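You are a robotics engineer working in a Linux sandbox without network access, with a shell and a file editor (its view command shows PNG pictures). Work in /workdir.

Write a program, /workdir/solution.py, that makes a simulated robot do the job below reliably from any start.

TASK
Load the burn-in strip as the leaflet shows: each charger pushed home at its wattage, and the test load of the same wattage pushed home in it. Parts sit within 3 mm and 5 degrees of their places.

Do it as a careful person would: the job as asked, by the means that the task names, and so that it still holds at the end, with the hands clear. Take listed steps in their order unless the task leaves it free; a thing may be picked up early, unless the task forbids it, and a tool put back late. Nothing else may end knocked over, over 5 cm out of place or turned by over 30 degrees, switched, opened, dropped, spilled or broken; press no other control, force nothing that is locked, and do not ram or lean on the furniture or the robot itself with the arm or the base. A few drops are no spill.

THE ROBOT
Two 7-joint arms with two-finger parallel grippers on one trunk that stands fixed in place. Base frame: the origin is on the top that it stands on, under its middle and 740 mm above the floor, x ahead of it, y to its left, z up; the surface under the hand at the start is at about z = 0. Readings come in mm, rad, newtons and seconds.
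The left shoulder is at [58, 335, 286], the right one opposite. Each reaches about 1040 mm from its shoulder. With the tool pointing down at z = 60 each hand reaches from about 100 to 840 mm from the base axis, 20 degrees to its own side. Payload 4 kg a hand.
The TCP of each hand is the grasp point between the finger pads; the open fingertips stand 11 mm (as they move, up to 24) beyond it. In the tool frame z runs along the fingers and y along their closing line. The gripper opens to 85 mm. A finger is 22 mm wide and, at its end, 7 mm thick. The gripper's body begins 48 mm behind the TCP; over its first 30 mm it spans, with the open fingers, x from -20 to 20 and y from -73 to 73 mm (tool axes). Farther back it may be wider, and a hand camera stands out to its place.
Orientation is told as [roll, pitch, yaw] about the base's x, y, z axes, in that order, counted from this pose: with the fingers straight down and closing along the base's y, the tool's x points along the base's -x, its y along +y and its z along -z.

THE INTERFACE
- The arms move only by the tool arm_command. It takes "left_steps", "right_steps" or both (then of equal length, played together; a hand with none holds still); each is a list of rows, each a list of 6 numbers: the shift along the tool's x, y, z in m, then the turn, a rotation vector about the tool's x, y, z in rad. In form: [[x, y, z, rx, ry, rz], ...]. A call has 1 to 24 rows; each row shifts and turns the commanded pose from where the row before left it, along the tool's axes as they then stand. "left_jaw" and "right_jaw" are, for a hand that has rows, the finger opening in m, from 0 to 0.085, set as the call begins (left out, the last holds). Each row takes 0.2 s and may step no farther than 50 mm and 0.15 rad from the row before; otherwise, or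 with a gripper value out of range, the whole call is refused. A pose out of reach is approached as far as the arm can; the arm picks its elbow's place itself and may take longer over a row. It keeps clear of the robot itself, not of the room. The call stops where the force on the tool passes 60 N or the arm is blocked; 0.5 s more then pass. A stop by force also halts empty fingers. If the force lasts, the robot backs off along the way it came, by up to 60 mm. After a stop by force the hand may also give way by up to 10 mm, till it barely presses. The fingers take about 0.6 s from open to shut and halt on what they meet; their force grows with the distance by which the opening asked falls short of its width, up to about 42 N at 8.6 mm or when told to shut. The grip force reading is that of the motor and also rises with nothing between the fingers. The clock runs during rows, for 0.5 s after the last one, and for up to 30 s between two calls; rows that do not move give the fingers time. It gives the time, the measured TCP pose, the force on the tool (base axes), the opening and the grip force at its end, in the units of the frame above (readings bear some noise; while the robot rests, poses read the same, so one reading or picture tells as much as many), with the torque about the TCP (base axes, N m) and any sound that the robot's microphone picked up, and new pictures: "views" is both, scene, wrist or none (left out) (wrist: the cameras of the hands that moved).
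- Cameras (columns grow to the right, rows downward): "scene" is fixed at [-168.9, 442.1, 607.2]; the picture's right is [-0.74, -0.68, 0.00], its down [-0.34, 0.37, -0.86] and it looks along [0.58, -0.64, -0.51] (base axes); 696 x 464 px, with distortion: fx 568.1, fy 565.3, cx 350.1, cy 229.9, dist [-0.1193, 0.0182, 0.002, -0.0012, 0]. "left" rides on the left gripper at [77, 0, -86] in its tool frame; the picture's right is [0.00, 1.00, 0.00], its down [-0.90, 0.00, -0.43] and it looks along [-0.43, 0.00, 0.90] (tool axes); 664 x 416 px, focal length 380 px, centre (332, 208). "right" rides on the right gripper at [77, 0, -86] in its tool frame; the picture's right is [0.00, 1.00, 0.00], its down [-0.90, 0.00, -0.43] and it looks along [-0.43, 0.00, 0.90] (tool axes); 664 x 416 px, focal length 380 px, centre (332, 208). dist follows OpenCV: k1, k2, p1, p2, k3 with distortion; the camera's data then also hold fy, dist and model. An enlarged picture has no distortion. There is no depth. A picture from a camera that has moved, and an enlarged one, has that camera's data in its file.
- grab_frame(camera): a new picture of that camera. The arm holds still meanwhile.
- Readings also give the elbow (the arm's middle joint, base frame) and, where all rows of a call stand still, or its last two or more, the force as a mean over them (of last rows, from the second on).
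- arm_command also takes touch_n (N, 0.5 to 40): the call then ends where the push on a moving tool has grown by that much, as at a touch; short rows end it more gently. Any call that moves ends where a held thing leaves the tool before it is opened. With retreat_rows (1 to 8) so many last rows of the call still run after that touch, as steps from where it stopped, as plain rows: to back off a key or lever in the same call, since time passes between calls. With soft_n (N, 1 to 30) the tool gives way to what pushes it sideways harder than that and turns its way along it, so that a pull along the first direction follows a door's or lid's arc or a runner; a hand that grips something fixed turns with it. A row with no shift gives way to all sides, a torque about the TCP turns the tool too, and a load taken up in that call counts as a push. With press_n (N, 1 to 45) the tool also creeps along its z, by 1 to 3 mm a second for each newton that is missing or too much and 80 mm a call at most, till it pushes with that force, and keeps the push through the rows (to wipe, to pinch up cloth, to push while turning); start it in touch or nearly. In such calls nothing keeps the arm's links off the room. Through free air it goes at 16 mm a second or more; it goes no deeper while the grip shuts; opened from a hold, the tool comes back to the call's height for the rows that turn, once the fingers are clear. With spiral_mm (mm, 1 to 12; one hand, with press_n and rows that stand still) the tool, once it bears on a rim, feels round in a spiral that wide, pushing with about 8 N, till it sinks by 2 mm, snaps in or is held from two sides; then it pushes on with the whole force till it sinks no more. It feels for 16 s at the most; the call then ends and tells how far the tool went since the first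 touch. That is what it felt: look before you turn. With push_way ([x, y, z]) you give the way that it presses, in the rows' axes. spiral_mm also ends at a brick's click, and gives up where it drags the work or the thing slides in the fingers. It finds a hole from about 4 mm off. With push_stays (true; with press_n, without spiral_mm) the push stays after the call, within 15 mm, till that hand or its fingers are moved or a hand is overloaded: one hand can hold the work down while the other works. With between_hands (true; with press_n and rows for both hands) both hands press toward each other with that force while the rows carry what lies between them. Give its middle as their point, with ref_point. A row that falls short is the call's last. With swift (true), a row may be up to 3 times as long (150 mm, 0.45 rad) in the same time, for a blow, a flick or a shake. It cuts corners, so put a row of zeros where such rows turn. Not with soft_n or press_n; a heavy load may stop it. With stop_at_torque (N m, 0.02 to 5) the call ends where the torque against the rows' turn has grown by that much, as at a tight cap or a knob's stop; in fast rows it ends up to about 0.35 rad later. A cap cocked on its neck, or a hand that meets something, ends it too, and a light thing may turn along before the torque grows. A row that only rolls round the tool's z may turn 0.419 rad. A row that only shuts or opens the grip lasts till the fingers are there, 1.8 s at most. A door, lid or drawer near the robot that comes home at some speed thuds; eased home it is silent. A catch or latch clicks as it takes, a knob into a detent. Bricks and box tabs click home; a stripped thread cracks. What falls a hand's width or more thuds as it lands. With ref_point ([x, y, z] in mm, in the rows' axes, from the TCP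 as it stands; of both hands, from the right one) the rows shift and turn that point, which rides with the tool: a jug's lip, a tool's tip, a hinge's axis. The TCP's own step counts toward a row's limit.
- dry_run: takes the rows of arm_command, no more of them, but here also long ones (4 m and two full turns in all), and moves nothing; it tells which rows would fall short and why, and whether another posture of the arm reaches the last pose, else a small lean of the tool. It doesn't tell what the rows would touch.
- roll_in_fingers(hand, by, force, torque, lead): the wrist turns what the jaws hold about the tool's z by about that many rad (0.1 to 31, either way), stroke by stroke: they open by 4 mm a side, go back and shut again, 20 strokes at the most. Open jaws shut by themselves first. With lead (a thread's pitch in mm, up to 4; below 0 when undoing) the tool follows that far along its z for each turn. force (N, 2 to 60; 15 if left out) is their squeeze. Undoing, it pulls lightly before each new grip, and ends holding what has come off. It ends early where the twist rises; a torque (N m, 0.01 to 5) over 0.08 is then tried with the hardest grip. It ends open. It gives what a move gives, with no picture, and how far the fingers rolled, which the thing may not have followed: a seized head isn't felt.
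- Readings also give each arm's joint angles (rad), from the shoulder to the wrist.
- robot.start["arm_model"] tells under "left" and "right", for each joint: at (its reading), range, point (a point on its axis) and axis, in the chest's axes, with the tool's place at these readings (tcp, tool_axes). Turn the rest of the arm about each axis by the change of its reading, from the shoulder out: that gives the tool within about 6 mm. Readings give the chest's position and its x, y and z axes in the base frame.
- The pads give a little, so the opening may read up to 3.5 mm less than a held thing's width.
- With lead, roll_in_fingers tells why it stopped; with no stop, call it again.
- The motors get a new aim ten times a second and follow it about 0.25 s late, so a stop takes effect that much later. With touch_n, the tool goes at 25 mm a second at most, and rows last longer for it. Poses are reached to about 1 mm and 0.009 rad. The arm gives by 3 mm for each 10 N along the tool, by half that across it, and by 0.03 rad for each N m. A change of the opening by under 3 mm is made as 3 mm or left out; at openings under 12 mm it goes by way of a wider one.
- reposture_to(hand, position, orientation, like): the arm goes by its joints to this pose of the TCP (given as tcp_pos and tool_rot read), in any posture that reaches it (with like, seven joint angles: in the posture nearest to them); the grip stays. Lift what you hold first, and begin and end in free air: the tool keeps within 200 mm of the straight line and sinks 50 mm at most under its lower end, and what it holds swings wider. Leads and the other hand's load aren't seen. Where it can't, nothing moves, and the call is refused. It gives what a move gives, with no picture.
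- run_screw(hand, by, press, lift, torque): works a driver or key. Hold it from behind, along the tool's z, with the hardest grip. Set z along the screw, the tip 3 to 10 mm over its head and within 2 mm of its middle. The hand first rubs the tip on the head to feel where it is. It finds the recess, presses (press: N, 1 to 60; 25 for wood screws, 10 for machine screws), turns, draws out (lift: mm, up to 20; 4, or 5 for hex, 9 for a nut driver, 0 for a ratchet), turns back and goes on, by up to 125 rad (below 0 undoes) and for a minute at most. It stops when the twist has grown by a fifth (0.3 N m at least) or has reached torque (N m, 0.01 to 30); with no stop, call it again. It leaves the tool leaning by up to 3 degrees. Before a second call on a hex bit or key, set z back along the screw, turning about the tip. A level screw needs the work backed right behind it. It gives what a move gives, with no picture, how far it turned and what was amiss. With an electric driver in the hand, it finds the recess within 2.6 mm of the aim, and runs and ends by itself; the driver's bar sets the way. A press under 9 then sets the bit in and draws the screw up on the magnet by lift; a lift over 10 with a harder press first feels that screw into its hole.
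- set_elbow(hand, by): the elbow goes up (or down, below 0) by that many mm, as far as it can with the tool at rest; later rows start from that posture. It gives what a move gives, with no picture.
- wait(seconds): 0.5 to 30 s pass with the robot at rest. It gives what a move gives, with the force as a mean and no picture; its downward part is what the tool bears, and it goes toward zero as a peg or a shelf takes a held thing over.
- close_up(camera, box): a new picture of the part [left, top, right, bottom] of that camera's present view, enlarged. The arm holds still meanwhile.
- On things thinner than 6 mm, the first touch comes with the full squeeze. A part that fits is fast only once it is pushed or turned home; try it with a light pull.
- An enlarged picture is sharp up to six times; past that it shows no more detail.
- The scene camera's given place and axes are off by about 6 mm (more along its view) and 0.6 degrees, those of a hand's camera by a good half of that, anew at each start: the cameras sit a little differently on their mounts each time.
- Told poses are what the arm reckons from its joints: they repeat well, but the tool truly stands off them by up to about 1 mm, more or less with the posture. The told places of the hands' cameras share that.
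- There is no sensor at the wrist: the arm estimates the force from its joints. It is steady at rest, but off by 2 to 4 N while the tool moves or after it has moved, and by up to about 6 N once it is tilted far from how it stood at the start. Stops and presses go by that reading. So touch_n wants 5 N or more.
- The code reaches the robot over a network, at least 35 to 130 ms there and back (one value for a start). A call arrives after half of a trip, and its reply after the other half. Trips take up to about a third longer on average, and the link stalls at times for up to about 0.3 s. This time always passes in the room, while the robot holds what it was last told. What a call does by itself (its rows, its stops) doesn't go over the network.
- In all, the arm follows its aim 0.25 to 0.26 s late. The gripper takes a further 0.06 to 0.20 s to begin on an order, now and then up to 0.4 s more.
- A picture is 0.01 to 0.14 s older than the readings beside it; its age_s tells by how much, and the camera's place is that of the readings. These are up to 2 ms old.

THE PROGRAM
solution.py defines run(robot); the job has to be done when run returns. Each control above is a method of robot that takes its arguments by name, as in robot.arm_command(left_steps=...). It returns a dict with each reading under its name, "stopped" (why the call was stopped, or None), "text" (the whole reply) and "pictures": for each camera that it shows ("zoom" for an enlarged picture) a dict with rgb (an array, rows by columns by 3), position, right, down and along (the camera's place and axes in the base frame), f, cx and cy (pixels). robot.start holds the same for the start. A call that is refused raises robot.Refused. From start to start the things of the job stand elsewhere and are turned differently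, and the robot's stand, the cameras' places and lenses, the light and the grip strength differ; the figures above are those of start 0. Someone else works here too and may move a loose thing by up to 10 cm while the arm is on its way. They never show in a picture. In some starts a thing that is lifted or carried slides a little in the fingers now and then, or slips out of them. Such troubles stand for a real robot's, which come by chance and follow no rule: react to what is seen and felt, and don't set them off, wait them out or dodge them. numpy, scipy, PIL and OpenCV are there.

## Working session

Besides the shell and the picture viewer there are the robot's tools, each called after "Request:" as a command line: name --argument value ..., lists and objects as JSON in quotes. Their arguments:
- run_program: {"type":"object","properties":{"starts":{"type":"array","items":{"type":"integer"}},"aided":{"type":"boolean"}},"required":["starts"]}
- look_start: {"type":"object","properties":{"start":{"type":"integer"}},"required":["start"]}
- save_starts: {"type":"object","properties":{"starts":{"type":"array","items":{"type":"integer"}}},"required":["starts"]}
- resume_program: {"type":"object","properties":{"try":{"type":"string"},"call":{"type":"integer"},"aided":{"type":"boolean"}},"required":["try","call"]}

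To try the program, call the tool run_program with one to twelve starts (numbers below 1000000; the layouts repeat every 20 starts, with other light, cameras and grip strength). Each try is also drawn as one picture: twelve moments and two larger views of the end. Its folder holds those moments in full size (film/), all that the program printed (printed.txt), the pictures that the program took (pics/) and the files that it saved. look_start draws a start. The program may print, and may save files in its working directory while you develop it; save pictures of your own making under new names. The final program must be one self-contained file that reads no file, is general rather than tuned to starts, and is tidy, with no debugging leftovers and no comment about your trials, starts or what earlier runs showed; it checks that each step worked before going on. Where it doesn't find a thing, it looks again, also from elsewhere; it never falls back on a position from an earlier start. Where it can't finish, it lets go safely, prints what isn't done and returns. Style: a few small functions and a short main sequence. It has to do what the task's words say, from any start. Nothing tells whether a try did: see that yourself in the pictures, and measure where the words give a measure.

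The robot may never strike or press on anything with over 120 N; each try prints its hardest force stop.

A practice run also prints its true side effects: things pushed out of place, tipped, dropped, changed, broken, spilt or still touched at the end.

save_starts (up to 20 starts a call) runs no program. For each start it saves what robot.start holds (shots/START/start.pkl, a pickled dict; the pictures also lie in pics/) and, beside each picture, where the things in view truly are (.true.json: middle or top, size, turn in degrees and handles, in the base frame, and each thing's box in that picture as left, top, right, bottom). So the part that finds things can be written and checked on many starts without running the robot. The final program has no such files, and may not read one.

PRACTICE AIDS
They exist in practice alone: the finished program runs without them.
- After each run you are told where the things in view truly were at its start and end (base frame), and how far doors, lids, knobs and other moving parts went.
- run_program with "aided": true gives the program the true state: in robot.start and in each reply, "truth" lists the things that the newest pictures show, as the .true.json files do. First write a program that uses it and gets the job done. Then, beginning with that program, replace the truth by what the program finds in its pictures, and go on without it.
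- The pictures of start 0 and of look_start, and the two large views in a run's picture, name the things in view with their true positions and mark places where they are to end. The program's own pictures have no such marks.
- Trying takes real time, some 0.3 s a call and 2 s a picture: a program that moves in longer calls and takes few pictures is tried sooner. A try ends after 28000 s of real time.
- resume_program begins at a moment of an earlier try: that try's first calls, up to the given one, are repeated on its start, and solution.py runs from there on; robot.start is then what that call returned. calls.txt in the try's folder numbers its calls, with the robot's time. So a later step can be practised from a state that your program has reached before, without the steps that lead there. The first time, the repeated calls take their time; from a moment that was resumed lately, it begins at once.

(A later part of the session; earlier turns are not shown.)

Request:
run_program --starts '[33,46,44,45,51,40]' --aided true

```text
start 33: the program ran to its end; ended at 3841 s after 1966 calls; force stops 0; side effects: none; picture: runs/015_start33/film.png
truly, at the start (base frame, mm): white charger middle [262.0, -105.0, 44.0], turned -90.0 degrees; gold test load middle [262.0, -304.0, 41.0], turned -90.0 degrees; black charger middle [262.0, 75.0, 44.0], turned -90.0 degrees; red test load middle [262.0, -472.0, 41.0], turned -90.0 degrees; blue charger middle [262.0, -165.0, 44.0], turned -90.0 degrees; silver test load middle [262.0, -248.0, 41.0], turned -90.0 degrees; pink charger middle [262.0, -45.0, 44.0], turned -90.0 degrees; purple test load middle [262.0, -416.0, 41.0], turned -90.0 degrees; green charger middle [262.0, 15.0, 44.0],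 turned -90.0 degrees; orange test load middle [262.0, -360.0, 41.0], turned -90.0 degrees; burn-in strip middle [388.0, -200.0, 33.0], turned -90.0 degrees; burn-in pallet middle [330.0, -200.0, 16.0], turned -90.0 degrees; burn-in leaflet middle [596.0, -180.0, 133.0], turned -98.0 degrees; blue t-shirt middle [307.0, 403.0, 44.0], its own corners (two of the hem, then the upper outer ends) [[213.0, 395.0, 3.0], [317.0, 421.0, 2.0], [226.0, 278.0, 12.0], [239.0, 462.0, 1.0]], the middle of its top edge [416.0, 371.0, 4.0], 12% lying open
truly, at the end (base frame, mm): 
: practice drop
30 W blue charger: it is not where it was
30 W silver test load: practice drop
45 W pink charger: practice drop
45 W pink charger: the fingers met something on the way down
45 W pink charger: the fingers met something on the way down
45 W pink charger: the fingers met something on the way down
45 W pink charger: the fingers met something on the way down
45 W pink charger: the fingers met something on the way down
45 W pink charger: the fingers met something on the way down
45 W pink charger: the fingers met something on the way down
45 W pink charger: the fingers met something on the way down
45 W pink charger: the fingers met something on the way down
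45 W pink charger: the fingers met something on the way down
45 W pink charger: the fingers met something on the way down
45 W pink charger: the fingers met something on the way down
45 W pink charger: the fingers met something on the way down
45 W pink charger: the fingers met something on the way down
45 W pink charger: the fingers met something on the way down
45 W pink charger: the fingers met something on the way down
45 W pink charger: the fingers met something on the way down
45 W pink charger: the fingers met something on the way down
45 W pink charger: the fingers met something on the way down
65 W green charger: practice drop
65 W green charger: the fingers have no room to take it
65 W green charger: the fingers have no room to take it
65 W green charger: the fingers have no room to take it
65 W green charger: the fingers have no room to take it
65 W green charger: the fingers have no room to take it
65 W green charger: the fingers have no room to take it
65 W green charger: the fingers have no room to take it
65 W green charger: the fingers have no room to take it
65 W green charger: the fingers have no room to take it
65 W green charger: the fingers have no room to take it
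65 W green charger: the fingers have no room to take it
65 W green charger: the fingers have no room to take it
65 W green charger: the fingers have no room to take it
65 W green charger: the fingers have no room to take it
65 W green charger: the fingers have no room to take it
65 W green charger: the fingers have no room to take it
65 W green charger: the fingers have no room to take it
65 W green charger: the fingers have no room to take it
65 W green charger: the fingers have no room to take it
Not done: 12 W gold test load, 45 W pink charger, 45 W purple test load, 65 W green charger, 65 W orange test load

start 46: the program ran to its end; ended at 1995 s after 1487 calls; force stops 0; side effects: none; picture: runs/015_start46/film.png
truly, at the start (base frame, mm): white charger middle [212.0, -155.0, 44.0], turned -90.0 degrees; gold test load middle [212.0, -354.0, 41.0], turned -90.0 degrees; black charger middle [212.0, 25.0, 44.0], turned -90.0 degrees; red test load middle [212.0, -522.0, 41.0], turned -90.0 degrees; blue charger middle [212.0, -215.0, 44.0], turned -90.0 degrees; silver test load middle [212.0, -298.0, 41.0], turned -90.0 degrees; pink charger middle [212.0, -95.0, 44.0], turned -90.0 degrees; purple test load middle [212.0, -466.0, 41.0], turned -90.0 degrees; green charger middle [212.0, -35.0, 44.0], turned -90.0 degrees; orange test load middle [212.0, -410.0, 41.0], turned -90.0 degrees; burn-in leaflet middle [517.0, -195.0, 133.0], turned -90.0 degrees; burn-in strip middle [338.0, -250.0, 33.0], turned -90.0 degrees; burn-in pallet middle [280.0, -250.0, 16.0], turned -90.0 degrees; parts bin middle [575.0, -700.0, 63.0], turned -90.0 degrees
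truly, at the end (base frame, mm): white charger middle [347.0, -130.0, 67.0], turned -90.0 degrees; gold test load middle [347.0, -130.0, 113.0], turned -90.0 degrees; black charger middle [347.0, -190.0, 67.0], turned -90.0 degrees; red test load middle [347.0, -190.0, 113.0], turned -89.0 degrees; blue charger middle [347.0, -250.0, 67.0], turned -90.0 degrees; silver test load middle [347.0, -250.0, 113.0], turned -90.0 degrees; pink charger middle [347.0, -310.0, 67.0], turned -90.0 degrees; purple test load middle [348.0, -310.0, 113.0], turned -90.0 degrees; green charger middle [348.0, -370.0, 67.0], turned -90.0 degrees; orange test load middle [348.0, -370.0, 113.0], turned -90.0 degrees; burn-in strip middle [339.0, -250.0, 33.0], turned -90.0 degrees; blue t-shirt middle [257.0, 353.0, 44.0], its own corners (two of the hem, then the upper outer ends) [[163.0, 345.0, 3.0], [267.0, 371.0, 2.0], [176.0, 228.0, 12.0], [189.0, 412.0, 1.0]], the middle of its top edge [366.0, 321.0, 4.0], 12% lying open; burn-in pallet middle [281.0, -250.0, 16.0], turned -90.0 degrees; burn-in leaflet middle [539.0, -189.0, 133.0], turned -86.0 degrees
12 W white charger: practice drop
12 W gold test load: practice drop
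20 W black charger: practice drop
20 W black charger: it slipped out of the fingers
20 W red test load: it slipped out of the fingers
30 W blue charger: practice drop
30 W silver test load: practice drop
45 W pink charger: practice drop
45 W purple test load: practice drop
65 W green charger: practice drop
65 W orange test load: practice drop
65 W orange test load: it slipped out of the fingers
65 W orange test load: it slipped out of the fingers
65 W orange test load: it slipped out of the fingers
All chargers and test loads are home.

start 44: the program ran to its end; ended at 3209 s after 1692 calls; force stops 0; side effects: none; picture: runs/015_start44/film.png
truly, at the start (base frame, mm): white charger middle [262.0, 45.0, 44.0], turned -90.0 degrees; gold test load middle [262.0, -154.0, 41.0], turned -90.0 degrees; black charger middle [262.0, 225.0, 44.0], turned -90.0 degrees; red test load middle [262.0, -322.0, 41.0], turned -90.0 degrees; blue charger middle [262.0, -15.0, 44.0], turned -90.0 degrees; silver test load middle [262.0, -98.0, 41.0], turned -90.0 degrees; pink charger middle [262.0, 105.0, 44.0], turned -90.0 degrees; purple test load middle [262.0, -266.0, 41.0], turned -90.0 degrees; green charger middle [262.0, 165.0, 44.0], turned -90.0 degrees; orange test load middle [262.0, -210.0, 41.0], turned -90.0 degrees; burn-in strip middle [388.0, -50.0, 33.0], turned -90.0 degrees; burn-in pallet middle [330.0, -50.0, 16.0], turned -90.0 degrees; burn-in leaflet middle [603.0, -126.0, 133.0], turned -91.0 degrees; blue t-shirt middle [307.0, 553.0, 44.0], its own corners (two of the hem, then the upper outer ends) [[213.0, 545.0, 3.0], [317.0, 571.0, 2.0], [226.0, 428.0, 12.0], [239.0, 612.0, 1.0]], the middle of its top edge [416.0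, 521.0, 4.0], 12% lying open
truly, at the end (base frame, mm): 
ad: practice drop
20 W black charger: practice drop
20 W red test load: practice drop
30 W blue charger: practice drop
30 W silver test load: practice drop
30 W silver test load: the fingers have no room to take it
30 W silver test load: the fingers have no room to take it
30 W silver test load: the fingers have no room to take it
30 W silver test load: the fingers have no room to take it
30 W silver test load: the fingers have no room to take it
30 W silver test load: the fingers have no room to take it
30 W silver test load: the fingers have no room to take it
30 W silver test load: the fingers have no room to take it
30 W silver test load: the fingers have no room to take it
30 W silver test load: the fingers have no room to take it
30 W silver test load: the fingers have no room to take it
30 W silver test load: the fingers have no room to take it
30 W silver test load: the fingers have no room to take it
30 W silver test load: the fingers have no room to take it
30 W silver test load: the fingers have no room to take it
30 W silver test load: the fingers have no room to take it
30 W silver test load: the fingers have no room to take it
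30 W silver test load: the fingers have no room to take it
30 W silver test load: the fingers have no room to take it
45 W pink charger: practice drop
45 W pink charger: the fingers have no room to take it
45 W pink charger: the fingers have no room to take it
45 W pink charger: the fingers have no room to take it
45 W pink charger: the fingers have no room to take it
45 W pink charger: the fingers have no room to take it
45 W pink charger: the fingers have no room to take it
45 W pink charger: the fingers have no room to take it
45 W pink charger: the fingers have no room to take it
45 W pink charger: the fingers have no room to take it
45 W pink charger: the fingers have no room to take it
45 W pink charger: the fingers have no room to take it
45 W pink charger: the fingers have no room to take it
45 W pink charger: the fingers have no room to take it
45 W pink charger: the fingers have no room to take it
45 W pink charger: the fingers have no room to take it
45 W pink charger: the fingers have no room to take it
45 W pink charger: the fingers have no room to take it
45 W pink charger: the fingers have no room to take it
45 W pink charger: the fingers have no room to take it
65 W green charger: practice drop
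65 W orange test load: practice drop
Not done: 30 W silver test load, 45 W pink charger, 45 W purple test load

start 45: the program ran to its end; ended at 2257 s after 1482 calls; force stops 0; side effects: none; picture: runs/015_start45/film.png
truly, at the start (base frame, mm): white charger middle [212.0, -5.0, 44.0], turned -90.0 degrees; gold test load middle [212.0, -204.0, 41.0], turned -90.0 degrees; black charger middle [212.0, 175.0, 44.0], turned -90.0 degrees; red test load middle [212.0, -372.0, 41.0], turned -90.0 degrees; blue charger middle [212.0, -65.0, 44.0], turned -90.0 degrees; silver test load middle [212.0, -148.0, 41.0], turned -90.0 degrees; pink charger middle [212.0, 55.0, 44.0], turned -90.0 degrees; purple test load middle [212.0, -316.0, 41.0], turned -90.0 degrees; green charger middle [212.0, 115.0, 44.0], turned -90.0 degrees; orange test load middle [212.0, -260.0, 41.0], turned -90.0 degrees; burn-in leaflet middle [560.0, -53.0, 133.0], turned -90.0 degrees; burn-in strip middle [338.0, -100.0, 33.0], turned -90.0 degrees; burn-in pallet middle [280.0, -100.0, 16.0], turned -90.0 degrees; blue t-shirt middle [257.0, 503.0, 44.0], its own corners (two of the hem, then the upper outer ends) [[163.0, 495.0, 3.0], [267.0, 521.0, 2.0], [176.0, 378.0, 12.0], [189.0, 562.0, 1.0]], the middle of its top edge [366.0, 471.0, 4.0], 12% lying open
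truly, at the end (base frame, mm): white charger middle [348.0, 21.0, 67.0], turned 90.0 degrees; gold test load middle [348.0, 21.0, 113.0], turned -90.0 degrees; black charger middle [348.0, -39.0, 67.0], turned 90.0 degrees; red test load middle [348.0, -39.0, 113.0], turned -90.0 degrees; blue charger middle [348.0, -99.0, 67.0], turned -90.0 degrees; silver test load middle [348.0, -99.0, 113.0], turned -90.0 degrees; pink charger middle [348.0, -159.0, 67.0], turned -90.0 degrees; purple test load middle [348.0, -159.0, 113.0], turned -90.0 degrees; green charger middle [348.0, -219.0, 67.0], turned -90.0 degrees; orange test load middle [348.0, -219.0, 113.0], turned -90.0 degrees; burn-in strip middle [340.0, -99.0, 33.0], turned -90.0 degrees; burn-in pallet middle [281.0, -100.0, 16.0], turned -90.0 degrees; blue t-shirt middle [257.0, 503.0, 44.0], its own corners (two of the hem, then the upper outer ends) [[163.0, 495.0, 3.0], [267.0, 521.0, 2.0], [176.0, 378.0, 12.0], [189.0, 562.0, 1.0]], the middle of its top edge [366.0, 471.0, 4.0], 12% lying open; burn-in leaflet middle [560.0, -53.0, 133.0], turned -90.0 degrees
12 W white charger: practice drop
12 W white charger: it slipped out of the fingers
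12 W white charger: the arm did not reach its pose
12 W white charger: it slipped out of the fingers
12 W white charger: it is not where it was
12 W gold test load: practice drop
20 W black charger: practice drop
20 W red test load: practice drop
20 W red test load: it slipped out of the fingers
30 W blue charger: practice drop
30 W blue charger: it is not where it was
30 W silver test load: practice drop
45 W pink charger: practice drop
45 W purple test load: practice drop
65 W green charger: practice drop
65 W orange test load: practice drop
65 W orange test load: it slipped out of the fingers
All chargers and test loads are home.

start 51: the program ran to its end; ended at 1901 s after 1102 calls; force stops 0; side effects: none; picture: runs/015_start51/film.png
truly, at the start (base frame, mm): white charger middle [212.0, -105.0, 44.0], turned -90.0 degrees; gold test load middle [212.0, -304.0, 41.0], turned -90.0 degrees; black charger middle [212.0, 75.0, 44.0], turned -90.0 degrees; red test load middle [212.0, -472.0, 41.0], turned -90.0 degrees; blue charger middle [212.0, -165.0, 44.0], turned -90.0 degrees; silver test load middle [212.0, -248.0, 41.0], turned -90.0 degrees; pink charger middle [212.0, -45.0, 44.0], turned -90.0 degrees; purple test load middle [212.0, -416.0, 41.0], turned -90.0 degrees; green charger middle [212.0, 15.0, 44.0], turned -90.0 degrees; orange test load middle [212.0, -360.0, 41.0], turned -90.0 degrees; burn-in leaflet middle [530.0, -219.0, 133.0], turned -94.0 degrees; burn-in strip middle [338.0, -200.0, 33.0], turned -90.0 degrees; burn-in pallet middle [280.0, -200.0, 16.0], turned -90.0 degrees; parts bin middle [575.0, -650.0, 63.0], turned -90.0 degrees
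truly, at the end (base frame, mm): white charger middle [347.0, -79.0, 67.0], turned -90.0 degrees; gold test load middle [347.0, -79.0, 113.0], turned -90.0 degrees; black charger middle [347.0, -139.0, 67.0], turned 90.0 degrees; red test load middle [347.0, -139.0, 113.0], turned -90.0 degrees; blue charger middle [347.0, -199.0, 67.0], turned -90.0 degrees; silver test load middle [347.0, -199.0, 113.0], turned -90.0 degrees; pink charger middle [347.0, -259.0, 67.0], turned 90.0 degrees; purple test load middle [347.0, -260.0, 113.0], turned -90.0 degrees; green charger middle [438.0, -451.0, 16.0], turned -89.0 degrees; orange test load middle [213.0, -360.0, 41.0], turned -90.0 degrees; blue t-shirt middle [257.0, 403.0, 44.0], its own corners (two of the hem, then the upper outer ends) [[163.0, 395.0, 3.0], [267.0, 421.0, 2.0], [176.0, 278.0, 12.0], [189.0, 462.0, 1.0]], the middle of its top edge [366.0, 371.0, 4.0], 12% lying open; burn-in strip middle [339.0, -199.0, 33.0], turned -90.0 degrees; burn-in pallet middle [281.0, -200.0, 16.0], turned -90.0 degrees; burn-in leaflet middle [530.0, -219.0, 133.0], turned -94.0 degrees
12 W white charger: practice drop
12 W gold test load: practice drop
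20 W black charger: practice drop
20 W red test load: practice drop
30 W blue charger: practice drop
30 W silver test load: practice drop
45 W pink charger: practice drop
45 W pink charger: it slipped out of the fingers
45 W pink charger: it is not where it was
45 W purple test load: practice drop
65 W green charger: practice drop
65 W green charger: it is not to be found
Not done: 65 W green charger, 65 W orange test load

start 40: the program ran to its end; ended at 2987 s after 3388 calls; force stops 0; side effects: none; picture: runs/015_start40/film.png
truly, at the start (base frame, mm): white charger middle [262.0, -55.0, 44.0], turned -90.0 degrees; gold test load middle [262.0, -254.0, 41.0], turned -90.0 degrees; black charger middle [262.0, 125.0, 44.0], turned -90.0 degrees; red test load middle [262.0, -422.0, 41.0], turned -90.0 degrees; blue charger middle [262.0, -115.0, 44.0], turned -90.0 degrees; silver test load middle [262.0, -198.0, 41.0], turned -90.0 degrees; pink charger middle [262.0, 5.0, 44.0], turned -90.0 degrees; purple test load middle [262.0, -366.0, 41.0], turned -90.0 degrees; green charger middle [262.0, 65.0, 44.0], turned -90.0 degrees; orange test load middle [262.0, -310.0, 41.0], turned -90.0 degrees; burn-in leaflet middle [588.0, -238.0, 133.0], turned -93.0 degrees; burn-in strip middle [388.0, -150.0, 33.0], turned -90.0 degrees; burn-in pallet middle [330.0, -150.0, 16.0], turned -90.0 degrees; blue t-shirt middle [306.0, 453.0, 44.0], its own corners (two of the hem, then the upper outer ends) [[213.0, 445.0, 3.0], [317.0, 471.0, 2.0], [226.0, 328.0, 12.0], [239.0, 512.0, 1.0]], the middle of its top edge [416.0, 422.0, 4.0], 12% lying open; parts bin middle [625.0, -600.0, 63.0], turned -90.0 degrees
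truly, at the end (base frame, mm): white charger middle [398.0, -29.0, 67.0], turned -90.0 degrees; gold test load middle [398.0, -29.0, 113.0], turned -90.0 degrees; black charger middle [398.0, -89.0, 67.0], turned -90.0 degrees; red test load middle [398.0, -89.0, 113.0], turned -90.0 degrees; blue charger middle [398.0, -149.0, 67.0], turned -90.0 degrees; silver test load middle [398.0, -149.0, 113.0], turned -90.0 degrees; pink charger middle [398.0, -209.0, 67.0], turned -90.0 degrees; purple test load middle [398.0, -209.0, 113.0], turned -90.0 degrees; green charger middle [398.0, -269.0, 67.0], turned -90.0 degrees; orange test load middle [370.0, -403.0, 24.0], turned 0.0 degrees; blue t-shirt middle [306.0, 453.0, 44.0], its own corners (two of the hem, then the upper outer ends) [[213.0, 445.0, 3.0], [317.0, 471.0, 2.0], [226.0, 328.0, 12.0], [239.0, 512.0, 1.0]], the middle of its top edge [416.0, 422.0, 4.0], 12% lying open; burn-in strip middle [389.0, -149.0, 33.0], turned -90.0 degrees; burn-in pallet middle [331.0, -149.0, 16.0], turned -90.0 degrees; burn-in leaflet middle [588.0, -238.0, 133.0], turned -93.0 degrees
12 W white charger: practice drop
12 W gold test load: practice drop
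20 W black charger: practice drop
20 W red test load: practice drop
30 W blue charger: practice drop
30 W silver test load: practice drop
45 W pink charger: practice drop
45 W purple test load: practice drop
65 W green charger: practice drop
65 W orange test load: practice drop
65 W orange test load: the fingers did not close on it
65 W orange test load: the fingers did not close on it
65 W orange test load: the fingers met something on the way down
65 W orange test load: the fingers met something on the way down
65 W orange test load: the fingers met something on the way down
65 W orange test load: the fingers met something on the way down
65 W orange test load: the fingers met something on the way down
65 W orange test load: the fingers met something on the way down
65 W orange test load: the fingers met something on the way down
65 W orange test load: the fingers met something on the way down
65 W orange test load: the fingers met something on the way down
65 W orange test load: the fingers met something on the way down
65 W orange test load: the fingers met something on the way down
65 W orange test load: the fingers met something on the way down
65 W orange test load: the fingers met something on the way down
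65 W orange test load: the fingers met something on the way down
65 W orange test load: the fingers met something on the way down
65 W orange test load: the fingers met something on the way down
Not done: 65 W orange test load
```

```bash
cd /workdir && wc -l src/*.py && cat src/a_geometry.py src/c_hand.py
```

```text
  184 src/a_geometry.py
  146 src/b_vision.py
  119 src/c_hand.py
  262 src/d_cell.py
   91 src/e_find.py
  324 src/f_job.py
 1126 total
"""Load the burn-in strip: each charger into its outlet, then its test load into the charger.

The right hand does the job. Its camera finds things by matching the edges of box models.
Lengths are in mm and angles in rad. A pose is a 4 x 4 matrix, and a box is the matrix that
maps the cube from -1 to 1 onto it.
"""
from itertools import product

import cv2
import numpy as np
from numpy.linalg import inv, norm
from scipy.ndimage import gaussian_filter
from scipy.optimize import linear_sum_assignment
from scipy.spatial.transform import Rotation

UP = np.array([0.0, 0.0, 1.0])
DOWN = np.diag([-1.0, 1.0, -1.0, 1.0])


class Trouble(Exception):
    """A step did not work."""


# ---------------------------------------------------------------- geometry

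def pose(position=(0, 0, 0), turn=(0, 0, 0)):
    result = np.eye(4)
    result[:3, :3] = Rotation.from_rotvec(turn).as_matrix()
    result[:3, 3] = position
    return result


def yawed(angle):
    return pose(turn=angle * UP)


def raised(place, height):
    return pose(height * UP) @ place


def turned(place, pivot, turn):
    return pose(pivot, turn) @ pose(-np.asarray(pivot)) @ place


def levelled(place, height):
    return pose((*place[:2, 3], height), np.arctan2(place[1, 0], place[0, 0]) * UP)


def apply(place, points):
    return np.asarray(points) @ place[:3, :3].T + place[:3, 3]


def turn_of(place):
    return Rotation.from_matrix(place[:3, :3]).as_rotvec()


def unit(vectors):
    return vectors / np.maximum(norm(vectors, axis=-1, keepdims=True), 1e-9)


def spread(limit, step):
    return np.arange(-limit, limit + step / 2, step)


def grid(xs, ys, zs=(0,)):
    return np.array(list(product(xs, ys, zs)), float)


def box(low, high):
    result = np.diag([*np.subtract(high, low) / 2, 1])
    result[:3, 3] = np.add(high, low) / 2
    return result


def gap(first, second):
    """The least distance between two sets of boxes, below zero where they overlap."""
    a, b = np.broadcast_arrays(first[:, None, :3], second[None, :, :3])
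    sides = np.concatenate([a[..., :3], b[..., :3]], -1)
    own = unit(sides.swapaxes(-1, -2))
    crossed = np.cross(own[:, :, :3, None], own[:, :, None, 3:]).reshape(*a.shape[:2], 9, 3)
    axes = unit(np.concatenate([own, crossed + 1e-6], 2))
    apart = np.abs(axes @ (a - b)[..., 3:])[..., 0] - np.abs(axes @ sides).sum(-1)
    return apart.max(-1).min()


def first_hit(starts, ends, boxes):
    """How far along each line, from 0 to 1, it enters one of the boxes; infinite if never."""
    back = inv(boxes)
    turned = back[:, :3, :3].swapaxes(1, 2)
    origin = np.atleast_2d(starts) @ turned + back[:, None, :3, 3]
    way = (ends - starts) @ turned + 1e-9
    near, far = (-np.sign(way) - origin) / way, (np.sign(way) - origin) / way
    near, far = near.max(-1), far.min(-1)
    return np.where((near < far) & (near < 1) & (far > 0), near, np.inf).min(0, initial=np.inf)


# ---------------------------------------------------------------- models of the things

def edge_samples(low, high, radius=0.0, spacing=3.0, thin=False):
    """Rows of (point, direction, both faces' normals, radius, thin) along a box's edges.

    A box of no height is a rectangle printed on a top face; thin marks a dark line.
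    """
    corners = np.array([np.add(low, radius), np.subtract(high, radius)])
    printed = low[2] == high[2]
    axes, rows = np.eye(3), []
    for along, i, j in product(range(3), range(2), range(2)):
        a, b = (k for k in range(3) if k != along)
        if printed and (along == 2 or j):
            continue
        faces = [UP, UP] if printed else [axes[a] * (2 * i - 1), axes[b] * (2 * j - 1)]
        start, end = corners[:, along]
        count = round((end - start) / spacing)
        for share in (np.arange(count) + 0.5) / max(count, 1):
            point = np.empty(3)
            point[[along, a, b]] = start + share * (end - start), corners[i, a], corners[j, b]
            rows.append([*point, *axes[along], *faces[0], *faces[1], radius, thin])
    return rows


def solid(x, y, bottom, top, radius=0.0, spacing=3.0, at=(0, 0)):
    """The arguments of edge_samples for a box that is x by y in plan."""
    low, high = (at[0] - x / 2, at[1] - y / 2, bottom), (at[0] + x / 2, at[1] + y / 2, top)
    return low, high, radius, spacing


class Shape:
    """A thing as solid boxes, with points along the edges that a picture shows."""

    def __init__(self, solids, marks=(), lines=()):
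        self.boxes = np.array([box(low, high) for low, high, _, _ in solids])
        self.cores = np.array([box(np.add(low, 0.3 + 0.3 * r), np.subtract(high, 0.3 + 0.3 * r))
                               for low, high, r, _ in solids])
        self.middle = self.boxes[0, :3, 3]
        self.tip = np.array([0, 0, min(low[2] for low, _, _, _ in solids)])
        self.widths = [2 * self.boxes[0, 0, 0], 2 * self.boxes[0, 1, 1], solids[0][1][2] - self.tip[2]]
        self.edges = np.array([row for item in (*solids, *marks) for row in edge_samples(*item)]
                              + [row for item in lines for row in edge_samples(*item, True)])

    def seen_from(self, eye):
        """Points, directions and thinness of the edges in sight from a point in its own frame."""
        point, along, face, other = (self.edges[:, k:k + 3] for k in (0, 3, 6, 9))
        radius, thin = self.edges[:, 12:13], self.edges[:, 13] > 0
        facing = np.array([(unit(eye - point) * normal).sum(1) for normal in (face, other)])
        outward = unit(np.cross(along, eye - point))
        point = point + radius * outward * np.sign((outward * (face + other)).sum(1))[:, None]
        seen = (facing.max(0) > 0.1) & ((radius[:, 0] == 0) | (facing.min(0) < 0))
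        seen[seen] = first_hit(eye, point[seen], self.cores) > 1
        return point[seen], along[seen], thin[seen]


# The origin of a part lies under its body, where it meets its socket; the plug points down.
HEIGHT = 42
CHARGER = Shape([solid(32, 30, 0, HEIGHT, 4.0),
                 *(solid(6.35, 1.5, -16, 0, spacing=6, at=(0, y)) for y in (-6.35, 6.35))],
                [solid(5.7, 13.2, HEIGHT, HEIGHT), solid(7, 14.5, HEIGHT, HEIGHT)])
LOAD = Shape([solid(14.5, 24, 7.5, HEIGHT), solid(14.5, 24, 0, 7.5, 1.5), solid(4.5, 12, -9, 0)],
             [solid(2.7, 3.2, HEIGHT, HEIGHT, at=at) for at in product((-4.3, 0, 4.3), (-10.4, 10.4))])
OUTLETS = [(8, y) for y in (120, 60, 0, -60, -120)]
STRIP = Shape([solid(80, 320, -42, 0, spacing=np.inf)],
              [solid(77.6, 317.3, 0, 0, spacing=8),
               *(solid(8, 2.8, 0, 0, at=(x, y + side)) for x, y in OUTLETS for side in (-6.35, 6.35))],
              [solid(47.4, 49.4, 0, 0, spacing=8, at=outlet) for outlet in OUTLETS])
PALLET = Shape([solid(230, 620, -12, 0, spacing=np.inf),
                solid(44, 290, 0, 19, spacing=15, at=(-68, 155)),
                solid(36, 274, 0, 12, spacing=15, at=(-68, -160))],
               [solid(224, 614, 0, 0, spacing=15)])
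BOARD = Shape([solid(3, 420, 0, 297, spacing=12)])   # the leaflet, which leans back on its easel


def hand_boxes(opening):
    """The gripper, its cameras and the wrist as boxes in the tool's frame."""
    half, tip = opening / 2, 24 - 13 * (opening / 85) ** 3
    finger = np.array([box((-11, half, tip - 40), (11, half + 13, tip)),
                       box((-20, half, tip - 50), (20, half + 33, tip - 38)),
                       box((-20, half, tip - 66), (20, min(half + 45, 76), tip - 50))])
    wide = 62 + 0.16 * opening
    return np.array([*finger, *np.diag([1, -1, 1, 1]) @ finger,
                     box((-20, -wide, -90), (20, wide, -42)),
                     box((-39, -39, -150), (39, 39, -76)),
                     box((0, -25, -128), (102, 25, -70)),
                     box((0, -48, -200), (88, 48, -148)),
                     box((-46, -46, -360), (46, 46, -150))])


# ---------------------------------------------------------------- moving a hand

SHOULDER = np.array([58, -335, 286])
WRIST = np.array([0, 0, -309])
MID_YAW = -2.6   # the tool's yaw at which the last joint is about in the middle of its range


def stance_of(place, yaw_near=MID_YAW):
    """A tool pose as x, y, z, lean about x and y, and yaw; paths run straight in these."""
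    lean = unit(np.cross(place[:3, 2], UP)) * np.arccos(np.clip(-place[2, 2], -1, 1))
    level = pose(turn=-lean) @ place @ DOWN
    yaw = np.arctan2(level[1, 0], level[0, 0])
    return np.r_[place[:3, 3], lean[:2], yaw_near + (yaw - yaw_near + np.pi) % (2 * np.pi) - np.pi]


def place_of(stance):
    return pose(stance[:3], (*stance[3:5], 0)) @ yawed(stance[5]) @ DOWN


def subdivide(stances, step, turn=0.14):
    result = [stances[0]]
    for start, end in zip(stances, stances[1:]):
        change = end - start
        count = int(max(norm(change[:3]) / step, (norm(change[3:5]) + abs(change[5])) / turn) + 0.999)
        result += [start + change * (k + 1) / count for k in range(count)]
    return np.array(result)


def rows_along(stances):
    places = [place_of(stance) for stance in stances]
    steps = [inv(a) @ b for a, b in zip(places, places[1:])]
    return [np.r_[step[:3, 3] / 1000, turn_of(step)].tolist() for step in steps]


def in_reach(place):
    return 255 < norm(apply(place, WRIST) - SHOULDER) < 715


class Hand:
    """One arm with its gripper and camera. Every move starts from the measured pose."""

    def __init__(self, robot, side):
        self.robot, self.side = robot, side
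        self.mount = np.eye(4)
        self.held_width = None
        self.snapped = False
        self.read(robot.start)
        self.whole_view = View(robot.start["pictures"][side], self.mount, None)
        self.on_tool = inv(self.place) @ self.whole_view.camera

    def read(self, reply):
        own = {key[len(self.side) + 1:]: value for key, value in reply.items() if key.startswith(self.side)}
        self.place = pose(own["tcp_pos"], Rotation.from_euler("xyz", own["tool_rot"]).as_rotvec()) @ DOWN
        self.roll = own["joint angles"][6]
        self.stance = stance_of(self.place, MID_YAW + self.roll)
        self.opening, self.push = own["opening"], own["ft_force"][2]
        self.snapped |= "snap" in reply["text"]

    @property
    def camera(self):
        return self.place @ self.on_tool @ self.mount

    def is_at(self, place, distance, angle):
        miss = inv(place) @ self.place
        return norm(miss[:3, 3]) < distance and norm(turn_of(miss)) < angle

    def command(self, rows, jaw=None, **options):
        """Play rows; returns whether they ended at a touch."""
        if jaw is not None:
            options[self.side + "_jaw"] = jaw / 1000
        try:
            reply = self.robot.arm_command(**{self.side + "_steps": rows}, **options)
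        except self.robot.Refused as refusal:
            raise Trouble(refusal) from refusal
        self.read(reply)
        stopped = reply["stopped"] or ""
        if self.held_width and (self.opening < self.held_width - 5 or "left the tool" in stopped):
            self.held_width = None
            raise Trouble("it slipped out of the fingers")
        if stopped and "touch_n" not in options:
            raise Trouble(stopped)
        return bool(stopped)

    def follow(self, stances, step=30, **options):
        rows = rows_along(subdivide([self.stance, *stances], step)) + [[0.0] * 6]
        return any(self.command(rows[k:k + 24], **options) for k in range(0, len(rows), 24))

    def move(self, place, step=30, **options):
        """Go straight to a pose nearby; returns whether a touch ended the move."""
        return self.follow([stance_of(place, self.stance[5])], step, **options)

    def rise(self, height, step=15, **options):
        return self.move(raised(self.place, height), step, **options)

    def set_jaw(self, opening):
        self.held_width = None
        self.command([[0.0] * 6] * 2, jaw=opening)

    def can_visit(self, places):
        if not all(in_reach(place) for place in places):
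            return False
        rows = rows_along(subdivide([self.stance, *map(stance_of, places)], 1000, 1.5))
        return "fall short" not in self.robot.dry_run(**{self.side + "_steps": rows[:24]})["text"]

    def look(self, things=(), target=None, span=80):
        """A picture in which the things may hide others; round a target, one span mm high."""
        if target is None:
            picture = self.robot.grab_frame(camera=self.side)["pictures"][self.side]
        else:
            whole = self.whole_view
            seen = apply(inv(self.camera), target)
            half = whole.size / 2 * min(1, span * whole.focal / seen[2] / whole.size[1])
            centre = np.clip(whole.pixels(apply(whole.camera, seen)), half, whole.size - half)
            corners = np.r_[centre - half, centre + half].tolist()
            picture = self.robot.close_up(camera=self.side, box=corners)["pictures"]["zoom"]
        fingers = self.place @ hand_boxes(self.opening - 2)[:6]
        return View(picture, self.mount, np.concatenate([fingers, *(place @ shape.cores for shape, place in things)]))
```

```bash
cd /workdir && cat src/f_job.py
```

```text
# ---------------------------------------------------------------- choosing a grip

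LEANS = np.radians([0, 10, -10, 20, -20, 32, -32, 45, -45, 58, -58])
STANDOFF = 45
FINGERTIPS = np.array([0, 0, 24])
FREE_SPOTS = [(40, -245, 0), (40, 245, 0)]   # on the pallet, beyond the ends of the strip
PLUGGED, STANDING, LYING = range(3)


class Grip:
    """A way to hold a part: the tool's pose in the part's frame, and the jaw's widths."""

    def __init__(self, shape, tool, axis, room, lean, slide):
        self.tool = tool
        self.width = shape.widths[axis]
        self.open = self.width + 2 * room
        self.least = (HEIGHT if axis == 2 else self.width) - 3.5
        x, _, z = apply(inv(tool) @ shape.boxes[0], grid(*[spread(0.9, 0.2)] * 3)).T
        self.cover = np.mean((np.abs(x) < 11) & (z < 22) & (z > -14))
        self.firm = self.cover > 0.4 and not slide and 20 < self.width < HEIGHT
        self.cost = (abs(lean) - 2 * self.cover + (room < 8) + abs(slide) / 20
                     + (self.width != max(shape.widths[:2])) * (0.6 + axis / 4))


def grips(shape, place, obstacles):
    """The ways in which the open fingers fit round a part as it stands or lies."""
    everything = np.concatenate([obstacles, place @ shape.cores])
    for axis, sign, lean, room, slide in product(range(3), (1, -1), LEANS, (8, 3), spread(14, 7)):
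        closing, width = sign * place[:3, axis], shape.widths[axis]
        if abs(closing[2]) > 0.75:
            continue
        upward = unit(UP - closing[2] * closing)
        tool = np.eye(4)
        tool[:3] = np.array([np.cross(upward, closing), closing, -upward,
                             apply(place, (0, 0, 30 if axis < 2 else HEIGHT - width / 2))]).T
        tool = tool @ pose((slide, 0, 0), (0, lean, 0)) @ pose((0, 0, -8))
        opened, shut, lift = hand_boxes(width + 2 * room), hand_boxes(width)[[0, 3]], 0
        while lift < 26:
            lifted = pose(lift * upward) @ tool
            lacking = 1.8 - min(gap(lifted @ opened, everything), gap(lifted @ shut, obstacles))
            if lacking < 0:
                grip = Grip(shape, inv(place) @ lifted, axis, room, lean, slide)
                if grip.cover > 0.15 and gap(pose(20 * upward) @ lifted @ opened, obstacles) > 1:
                    yield grip
                break
            lift += int(lacking) + 1


def destinations(bench, part, kind):
    """Poses of the part in its socket, either way round, or standing or lying on a free spot."""
    if kind == PLUGGED:
        return [bench.strip @ part.socket @ yawed(flip) for flip in (0, np.pi)]
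    attitudes = [np.eye(4)] if kind == STANDING else [
        pose(turn=(np.pi / 2, 0, 0)) @ yawed(quarter * np.pi / 2) for quarter in range(4)]
    places = []
    for spot, eighth, attitude in product(FREE_SPOTS, range(8), attitudes):
        place = pose(spot, eighth * np.pi / 4 * UP) @ attitude @ pose(-part.shape.middle)
        heights = (place @ part.shape.boxes)[:, 2]
        places.append(bench.pallet @ raised(place, (np.abs(heights[:, :3]).sum(1) - heights[:, 3]).max()))
    return places


def options(place, choice, goals, kind):
    """The pairs of a grip and a goal's number that are within reach, the handiest first."""
    found = []
    for grip, (number, goal) in product(choice, enumerate(goals)):
        pick, put = place @ grip.tool, goal @ grip.tool
        lean = np.arccos(np.clip(-put[2, 2], -1, 1))
        if (grip.firm and lean < 0.4 if kind == PLUGGED else lean < 1.05) and in_reach(pick) and in_reach(put):
            twist = abs(stance_of(pick)[5] + 0.7) + abs(stance_of(put)[5] + 0.7)
            effort = 2 * lean + 3 * number if kind == PLUGGED else lean + norm((put - pick)[:3, 3]) / 400
            found.append((grip.cost + effort + 0.05 * twist, grip, number))
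    return [option[1:] for option in sorted(found, key=lambda option: option[0])]


def plan(bench, part, place, worst=LYING):
    """A grip and a goal that bring the part from a place nearer to being plugged in, or None."""
    obstacles = bench.obstacles(part)
    choice = list(grips(part.shape, place, obstacles))
    for kind in range(worst + 1):
        goals, dead_ends = destinations(bench, part, kind), set()
        for grip, number in options(place, choice, goals, kind):
            goal = goals[number]
            pick, put, boxes = place @ grip.tool, goal @ grip.tool, hand_boxes(grip.open)
            if (number not in dead_ends and gap(put @ boxes, obstacles) > 1 and gap(put @ boxes[6:], obstacles) > 6
                    and bench.hand.can_visit([raised(pick, STANDOFF), pick, raised(put, STANDOFF), put])):
                if kind == PLUGGED or plan(bench, part, goal, kind - 1):
                    return grip, goal, kind
                dead_ends.add(number)
    return None


# ---------------------------------------------------------------- handling a part

AIMS = [(0, 0), (0, 0), (0.9, 0), (-0.9, 0), (0, 0.9), (0, -0.9)]
FIRM, HARD = 30, 48   # N: the push on a part that has snapped in, and the most on one that has not


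def pick(bench, part, grip):
    """Look at the part from just above, grip it and lift it."""
    hand = bench.hand
    closing = (part.place @ grip.tool)[:3, 1]
    upward = unit(UP - closing[2] * closing)
    hand.set_jaw(grip.open)
    travel(bench, pose(STANDOFF * upward) @ part.place @ grip.tool)
    sight(bench, part)
    tool = part.place @ grip.tool
    hand.move(pose((STANDOFF - 5) * upward) @ tool)
    if hand.move(tool, 5, touch_n=10) and not hand.is_at(tool, 3, 0.05):
        raise Trouble("the fingers met something on the way down")
    hand.set_jaw(0)
    if not grip.least < hand.opening < grip.width + 2.5:
        hand.set_jaw(grip.open)
        raise Trouble("the fingers did not close on it")
    hand.held_width = hand.opening
    out = part.place[:3, 2] if part.place[2, 2] > 0.8 else UP
    stances = [stance_of(place, hand.stance[5]) for place in (
        pose(part.plug * out) @ tool, pose(part.plug * out + CLEARANCE * UP) @ tool)]
    if hand.follow(stances, 10, touch_n=10):
        hand.move(tool, 5, touch_n=10)
        hand.set_jaw(grip.open)
        raise Trouble("it does not come up")


def pose_in_hand(bench, part, held):
    """Measure where the part sits in the fingers, in which it may have slid and turned."""
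    hand = bench.hand
    part.place, axes = hand.place @ held, hand.place[:3, :3]
    view = hand.look([], part.middle, 62)
    shifts = grid(spread(12, 1), [0], spread(16, 1)) @ axes.T - 8 * UP
    guesses = [(turned(part.place, part.middle, axes[:, 1] * angle), shifts) for angle in spread(0.5, 0.05)]
    score, part.place = match(part.shape, guesses, [view], (4, 0.5, 4, 0.004, 0.1, 0.01), 1, axes,
                              prior=lambda place: 1 - 0.3 * norm(turn_of(inv(hand.place @ held) @ place)))
    if score < 0.55:
        raise Trouble("it is not to be seen in the fingers")
    return inv(hand.place) @ part.place


def measure_socket(bench, part, seat):
    """The pose of the part's home; seat is where that should be in the strip's frame."""
    track_strip(bench, part)
    home = bench.strip @ seat
    if part.host:
        part.host.place = bench.strip @ part.host.socket
        sight(bench, part.host)
        home[:3, 3] = apply(part.host.place, HEIGHT * UP)
    return home


def touch_beside(bench, part, held, seat):
    """Rest the plug's tip just behind its socket; returns the part's pose in the tool, and its home.

    With both on one face, the picture tells exactly how far the tip is from the socket.
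    """
    hand = bench.hand
    for _ in range(3):
        home = bench.strip @ seat
        away = unit((home - hand.camera)[:3, 3] * [1, 1, 0])
        tool = pose(8 * away + part.plug * UP) @ home @ inv(held)
        hand.move(raised(tool, 7), 5, touch_n=8)
        touched = hand.move(raised(tool, -8), 1.5, touch_n=6)
        expected = apply(hand.place @ held, part.shape.tip)
        held = pose_in_hand(bench, part, held)
        tip = apply(part.place, part.shape.tip)
        if touched and norm(tip - expected) < 5:
            home = measure_socket(bench, part, seat)
            ray = tip - hand.camera[:3, 3]
            return inv(hand.place) @ pose(ray * (home[2, 3] - tip[2]) / ray[2]) @ part.place, home
        hand.rise(15)
    raise Trouble("its plug did not come to rest on the socket's face")


def lower_in(hand, tip, mouth):
    """Steer a point of the tool down into a mouth; returns whether it went in."""
    limit = hand.push + 12
    for _ in range(15):
        error = mouth - apply(hand.place, tip)
        if error[2] > 2.5 or hand.push > limit:
            break
        steering = 0.7 * error[:2] * (error[2] < -0.5)
        hand.move(pose((*steering, -1.7)) @ hand.place, touch_n=40)
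    return error[2] > 1.2


def enter(bench, part, held, seat):
    """Get the plug's tip into its socket; returns the part's pose in the tool, and its home."""
    hand = bench.hand
    for _ in range(3):
        travel(bench, raised(bench.strip @ seat @ inv(held), part.plug + CLEARANCE), part, held)
        held = pose_in_hand(bench, part, held)
        for aim in AIMS * track_strip(bench, part):
            held, home = touch_beside(bench, part, held, seat)
            hand.snapped = False
            hand.rise(4)
            hand.move(raised(home @ inv(held), part.plug + 6), 5, touch_n=8)
            if lower_in(hand, apply(held, part.shape.tip), apply(home, (*aim, 0))):
                return held, home
            hand.rise(8)
        locate_fixtures(bench, take_views(bench, overview_poses(bench)[:2], part, held), part)
    raise Trouble("its plug did not go into the socket")


def push(hand, point, bottom):
    """Push down in steps, at most until a point of the tool is that low, then take the load off.

    Returns whether that was enough to drive a part home.
    """
    for _ in range(25):
        if hand.push > (FIRM if hand.snapped else HARD) or apply(hand.place, point)[2] < bottom:
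            break
        hand.rise(-2, touch_n=40)
    enough = hand.push > (FIRM - 5 if hand.snapped else HARD)
    hand.rise(0.27 * max(hand.push, 0), touch_n=40)
    return enough


def plug_in(bench, part, held, seat):
    """Put the part that the fingers hold into its socket and push it home."""
    held, home = enter(bench, part, held, seat)
    part.pushed = push(bench.hand, held[:3, 3], home[2, 3] - 2)
    if bench.hand.snapped:
        part.place = home
    else:
        pose_in_hand(bench, part, held)
        if not bench.is_entered(part):
            raise Trouble("its plug is not in the socket")


def set_down(bench, part, held, goal):
    tool = goal @ inv(held)
    travel(bench, raised(tool, CLEARANCE), part, held)
    if bench.hand.move(raised(tool, -3), 2, touch_n=6):
        bench.hand.rise(1)
    part.place = goal


def release(bench, part, opening):
    """Let go, lift the hand clear and look how the part stands."""
    bench.hand.set_jaw(opening)
    bench.hand.rise(STANDOFF)
    if bench.is_entered(part):
        track_strip(bench)
        sight(bench, part, spread(14, 2), lift=5)


def move_part(bench, part):
    """Plug the part in or, if no grip allows that, put it down where it can be gripped anew."""
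    chosen = plan(bench, part, part.place)
    if not chosen:
        raise Trouble("the fingers have no room to take it")
    grip, goal, kind = chosen
    seat, held = inv(bench.strip) @ goal, inv(grip.tool)
    pick(bench, part, grip)
    if kind == PLUGGED:
        plug_in(bench, part, held, seat)
    else:
        set_down(bench, part, held, goal)
    release(bench, part, grip.open)


def press_home(bench, part):
    """Press an entered part the rest of the way with the closed fingertips."""
    hand = bench.hand
    top = bench.strip @ part.socket @ pose(HEIGHT * UP)
    above = bench.offset(part)[1]
    for tool in (tool_above(top, FINGERTIPS, yaw) for yaw in (-np.pi / 2, 0, -np.pi)):
        if gap(tool @ hand_boxes(0)[[1, 2, 4, 5, 6, 7, 8]], bench.obstacles()) > 5 and hand.can_visit([tool]):
            break
    hand.set_jaw(0)
    travel(bench, raised(tool, above + 15))
    hand.snapped = False
    hand.move(tool, 3, touch_n=7)
    part.pushed = push(hand, FINGERTIPS, top[2, 3] - 4)
    hand.rise(10)
    release(bench, part, 50)


def let_go(bench):
    """Set down whatever the fingers hold, on the lane, and lift the hand clear."""
    hand = bench.hand
    if hand.held_width:
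        hand.held_width = None
        if not hand.rise(40, touch_n=10):
            spot = apply(inv(bench.pallet), hand.place[:3, 3])
            hand.move(pose(apply(bench.pallet, (LANE, *spot[1:])) - hand.place[:3, 3]) @ hand.place, touch_n=10)
            hand.rise(20 - spot[2], 5, touch_n=6)
        hand.set_jaw(min(hand.opening + 12, 85))
    hand.rise(max(190 - hand.place[2, 3], 0), touch_n=30)


def fit(bench, part):
    """Get a part home from wherever it is; returns whether it is."""
    for _ in range(20):
        try:
            if bench.is_home(part) or part.lost and not find(bench, part):
                break
            if bench.is_entered(part):
                press_home(bench, part)
            else:
                move_part(bench, part)
        except Trouble as trouble:
            print(f"{part.name}: {trouble}")
            let_go(bench)
            if not part.lost:
                part.place = pose(bench.hand.place[:3, 3])
            part.lost, part.pushed = True, False
    return bench.is_home(part)


def run(robot):
    bench = Bench(Hand(robot, "right"))
    try:
        park(Hand(robot, "left"))
        survey(bench)
        identify(bench)
        for charger, load in zip(bench.parts[::2], bench.parts[1::2]):
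            if fit(bench, charger):
                fit(bench, load)
        travel(bench, overview_poses(bench)[0], exact=False)
    except Trouble as trouble:
        print(f"Stopped: {trouble}")
    missing = [part.name for part in bench.parts if not bench.is_home(part)]
    print("Not done: " + ", ".join(missing) if missing else "All chargers and test loads are home.")
```

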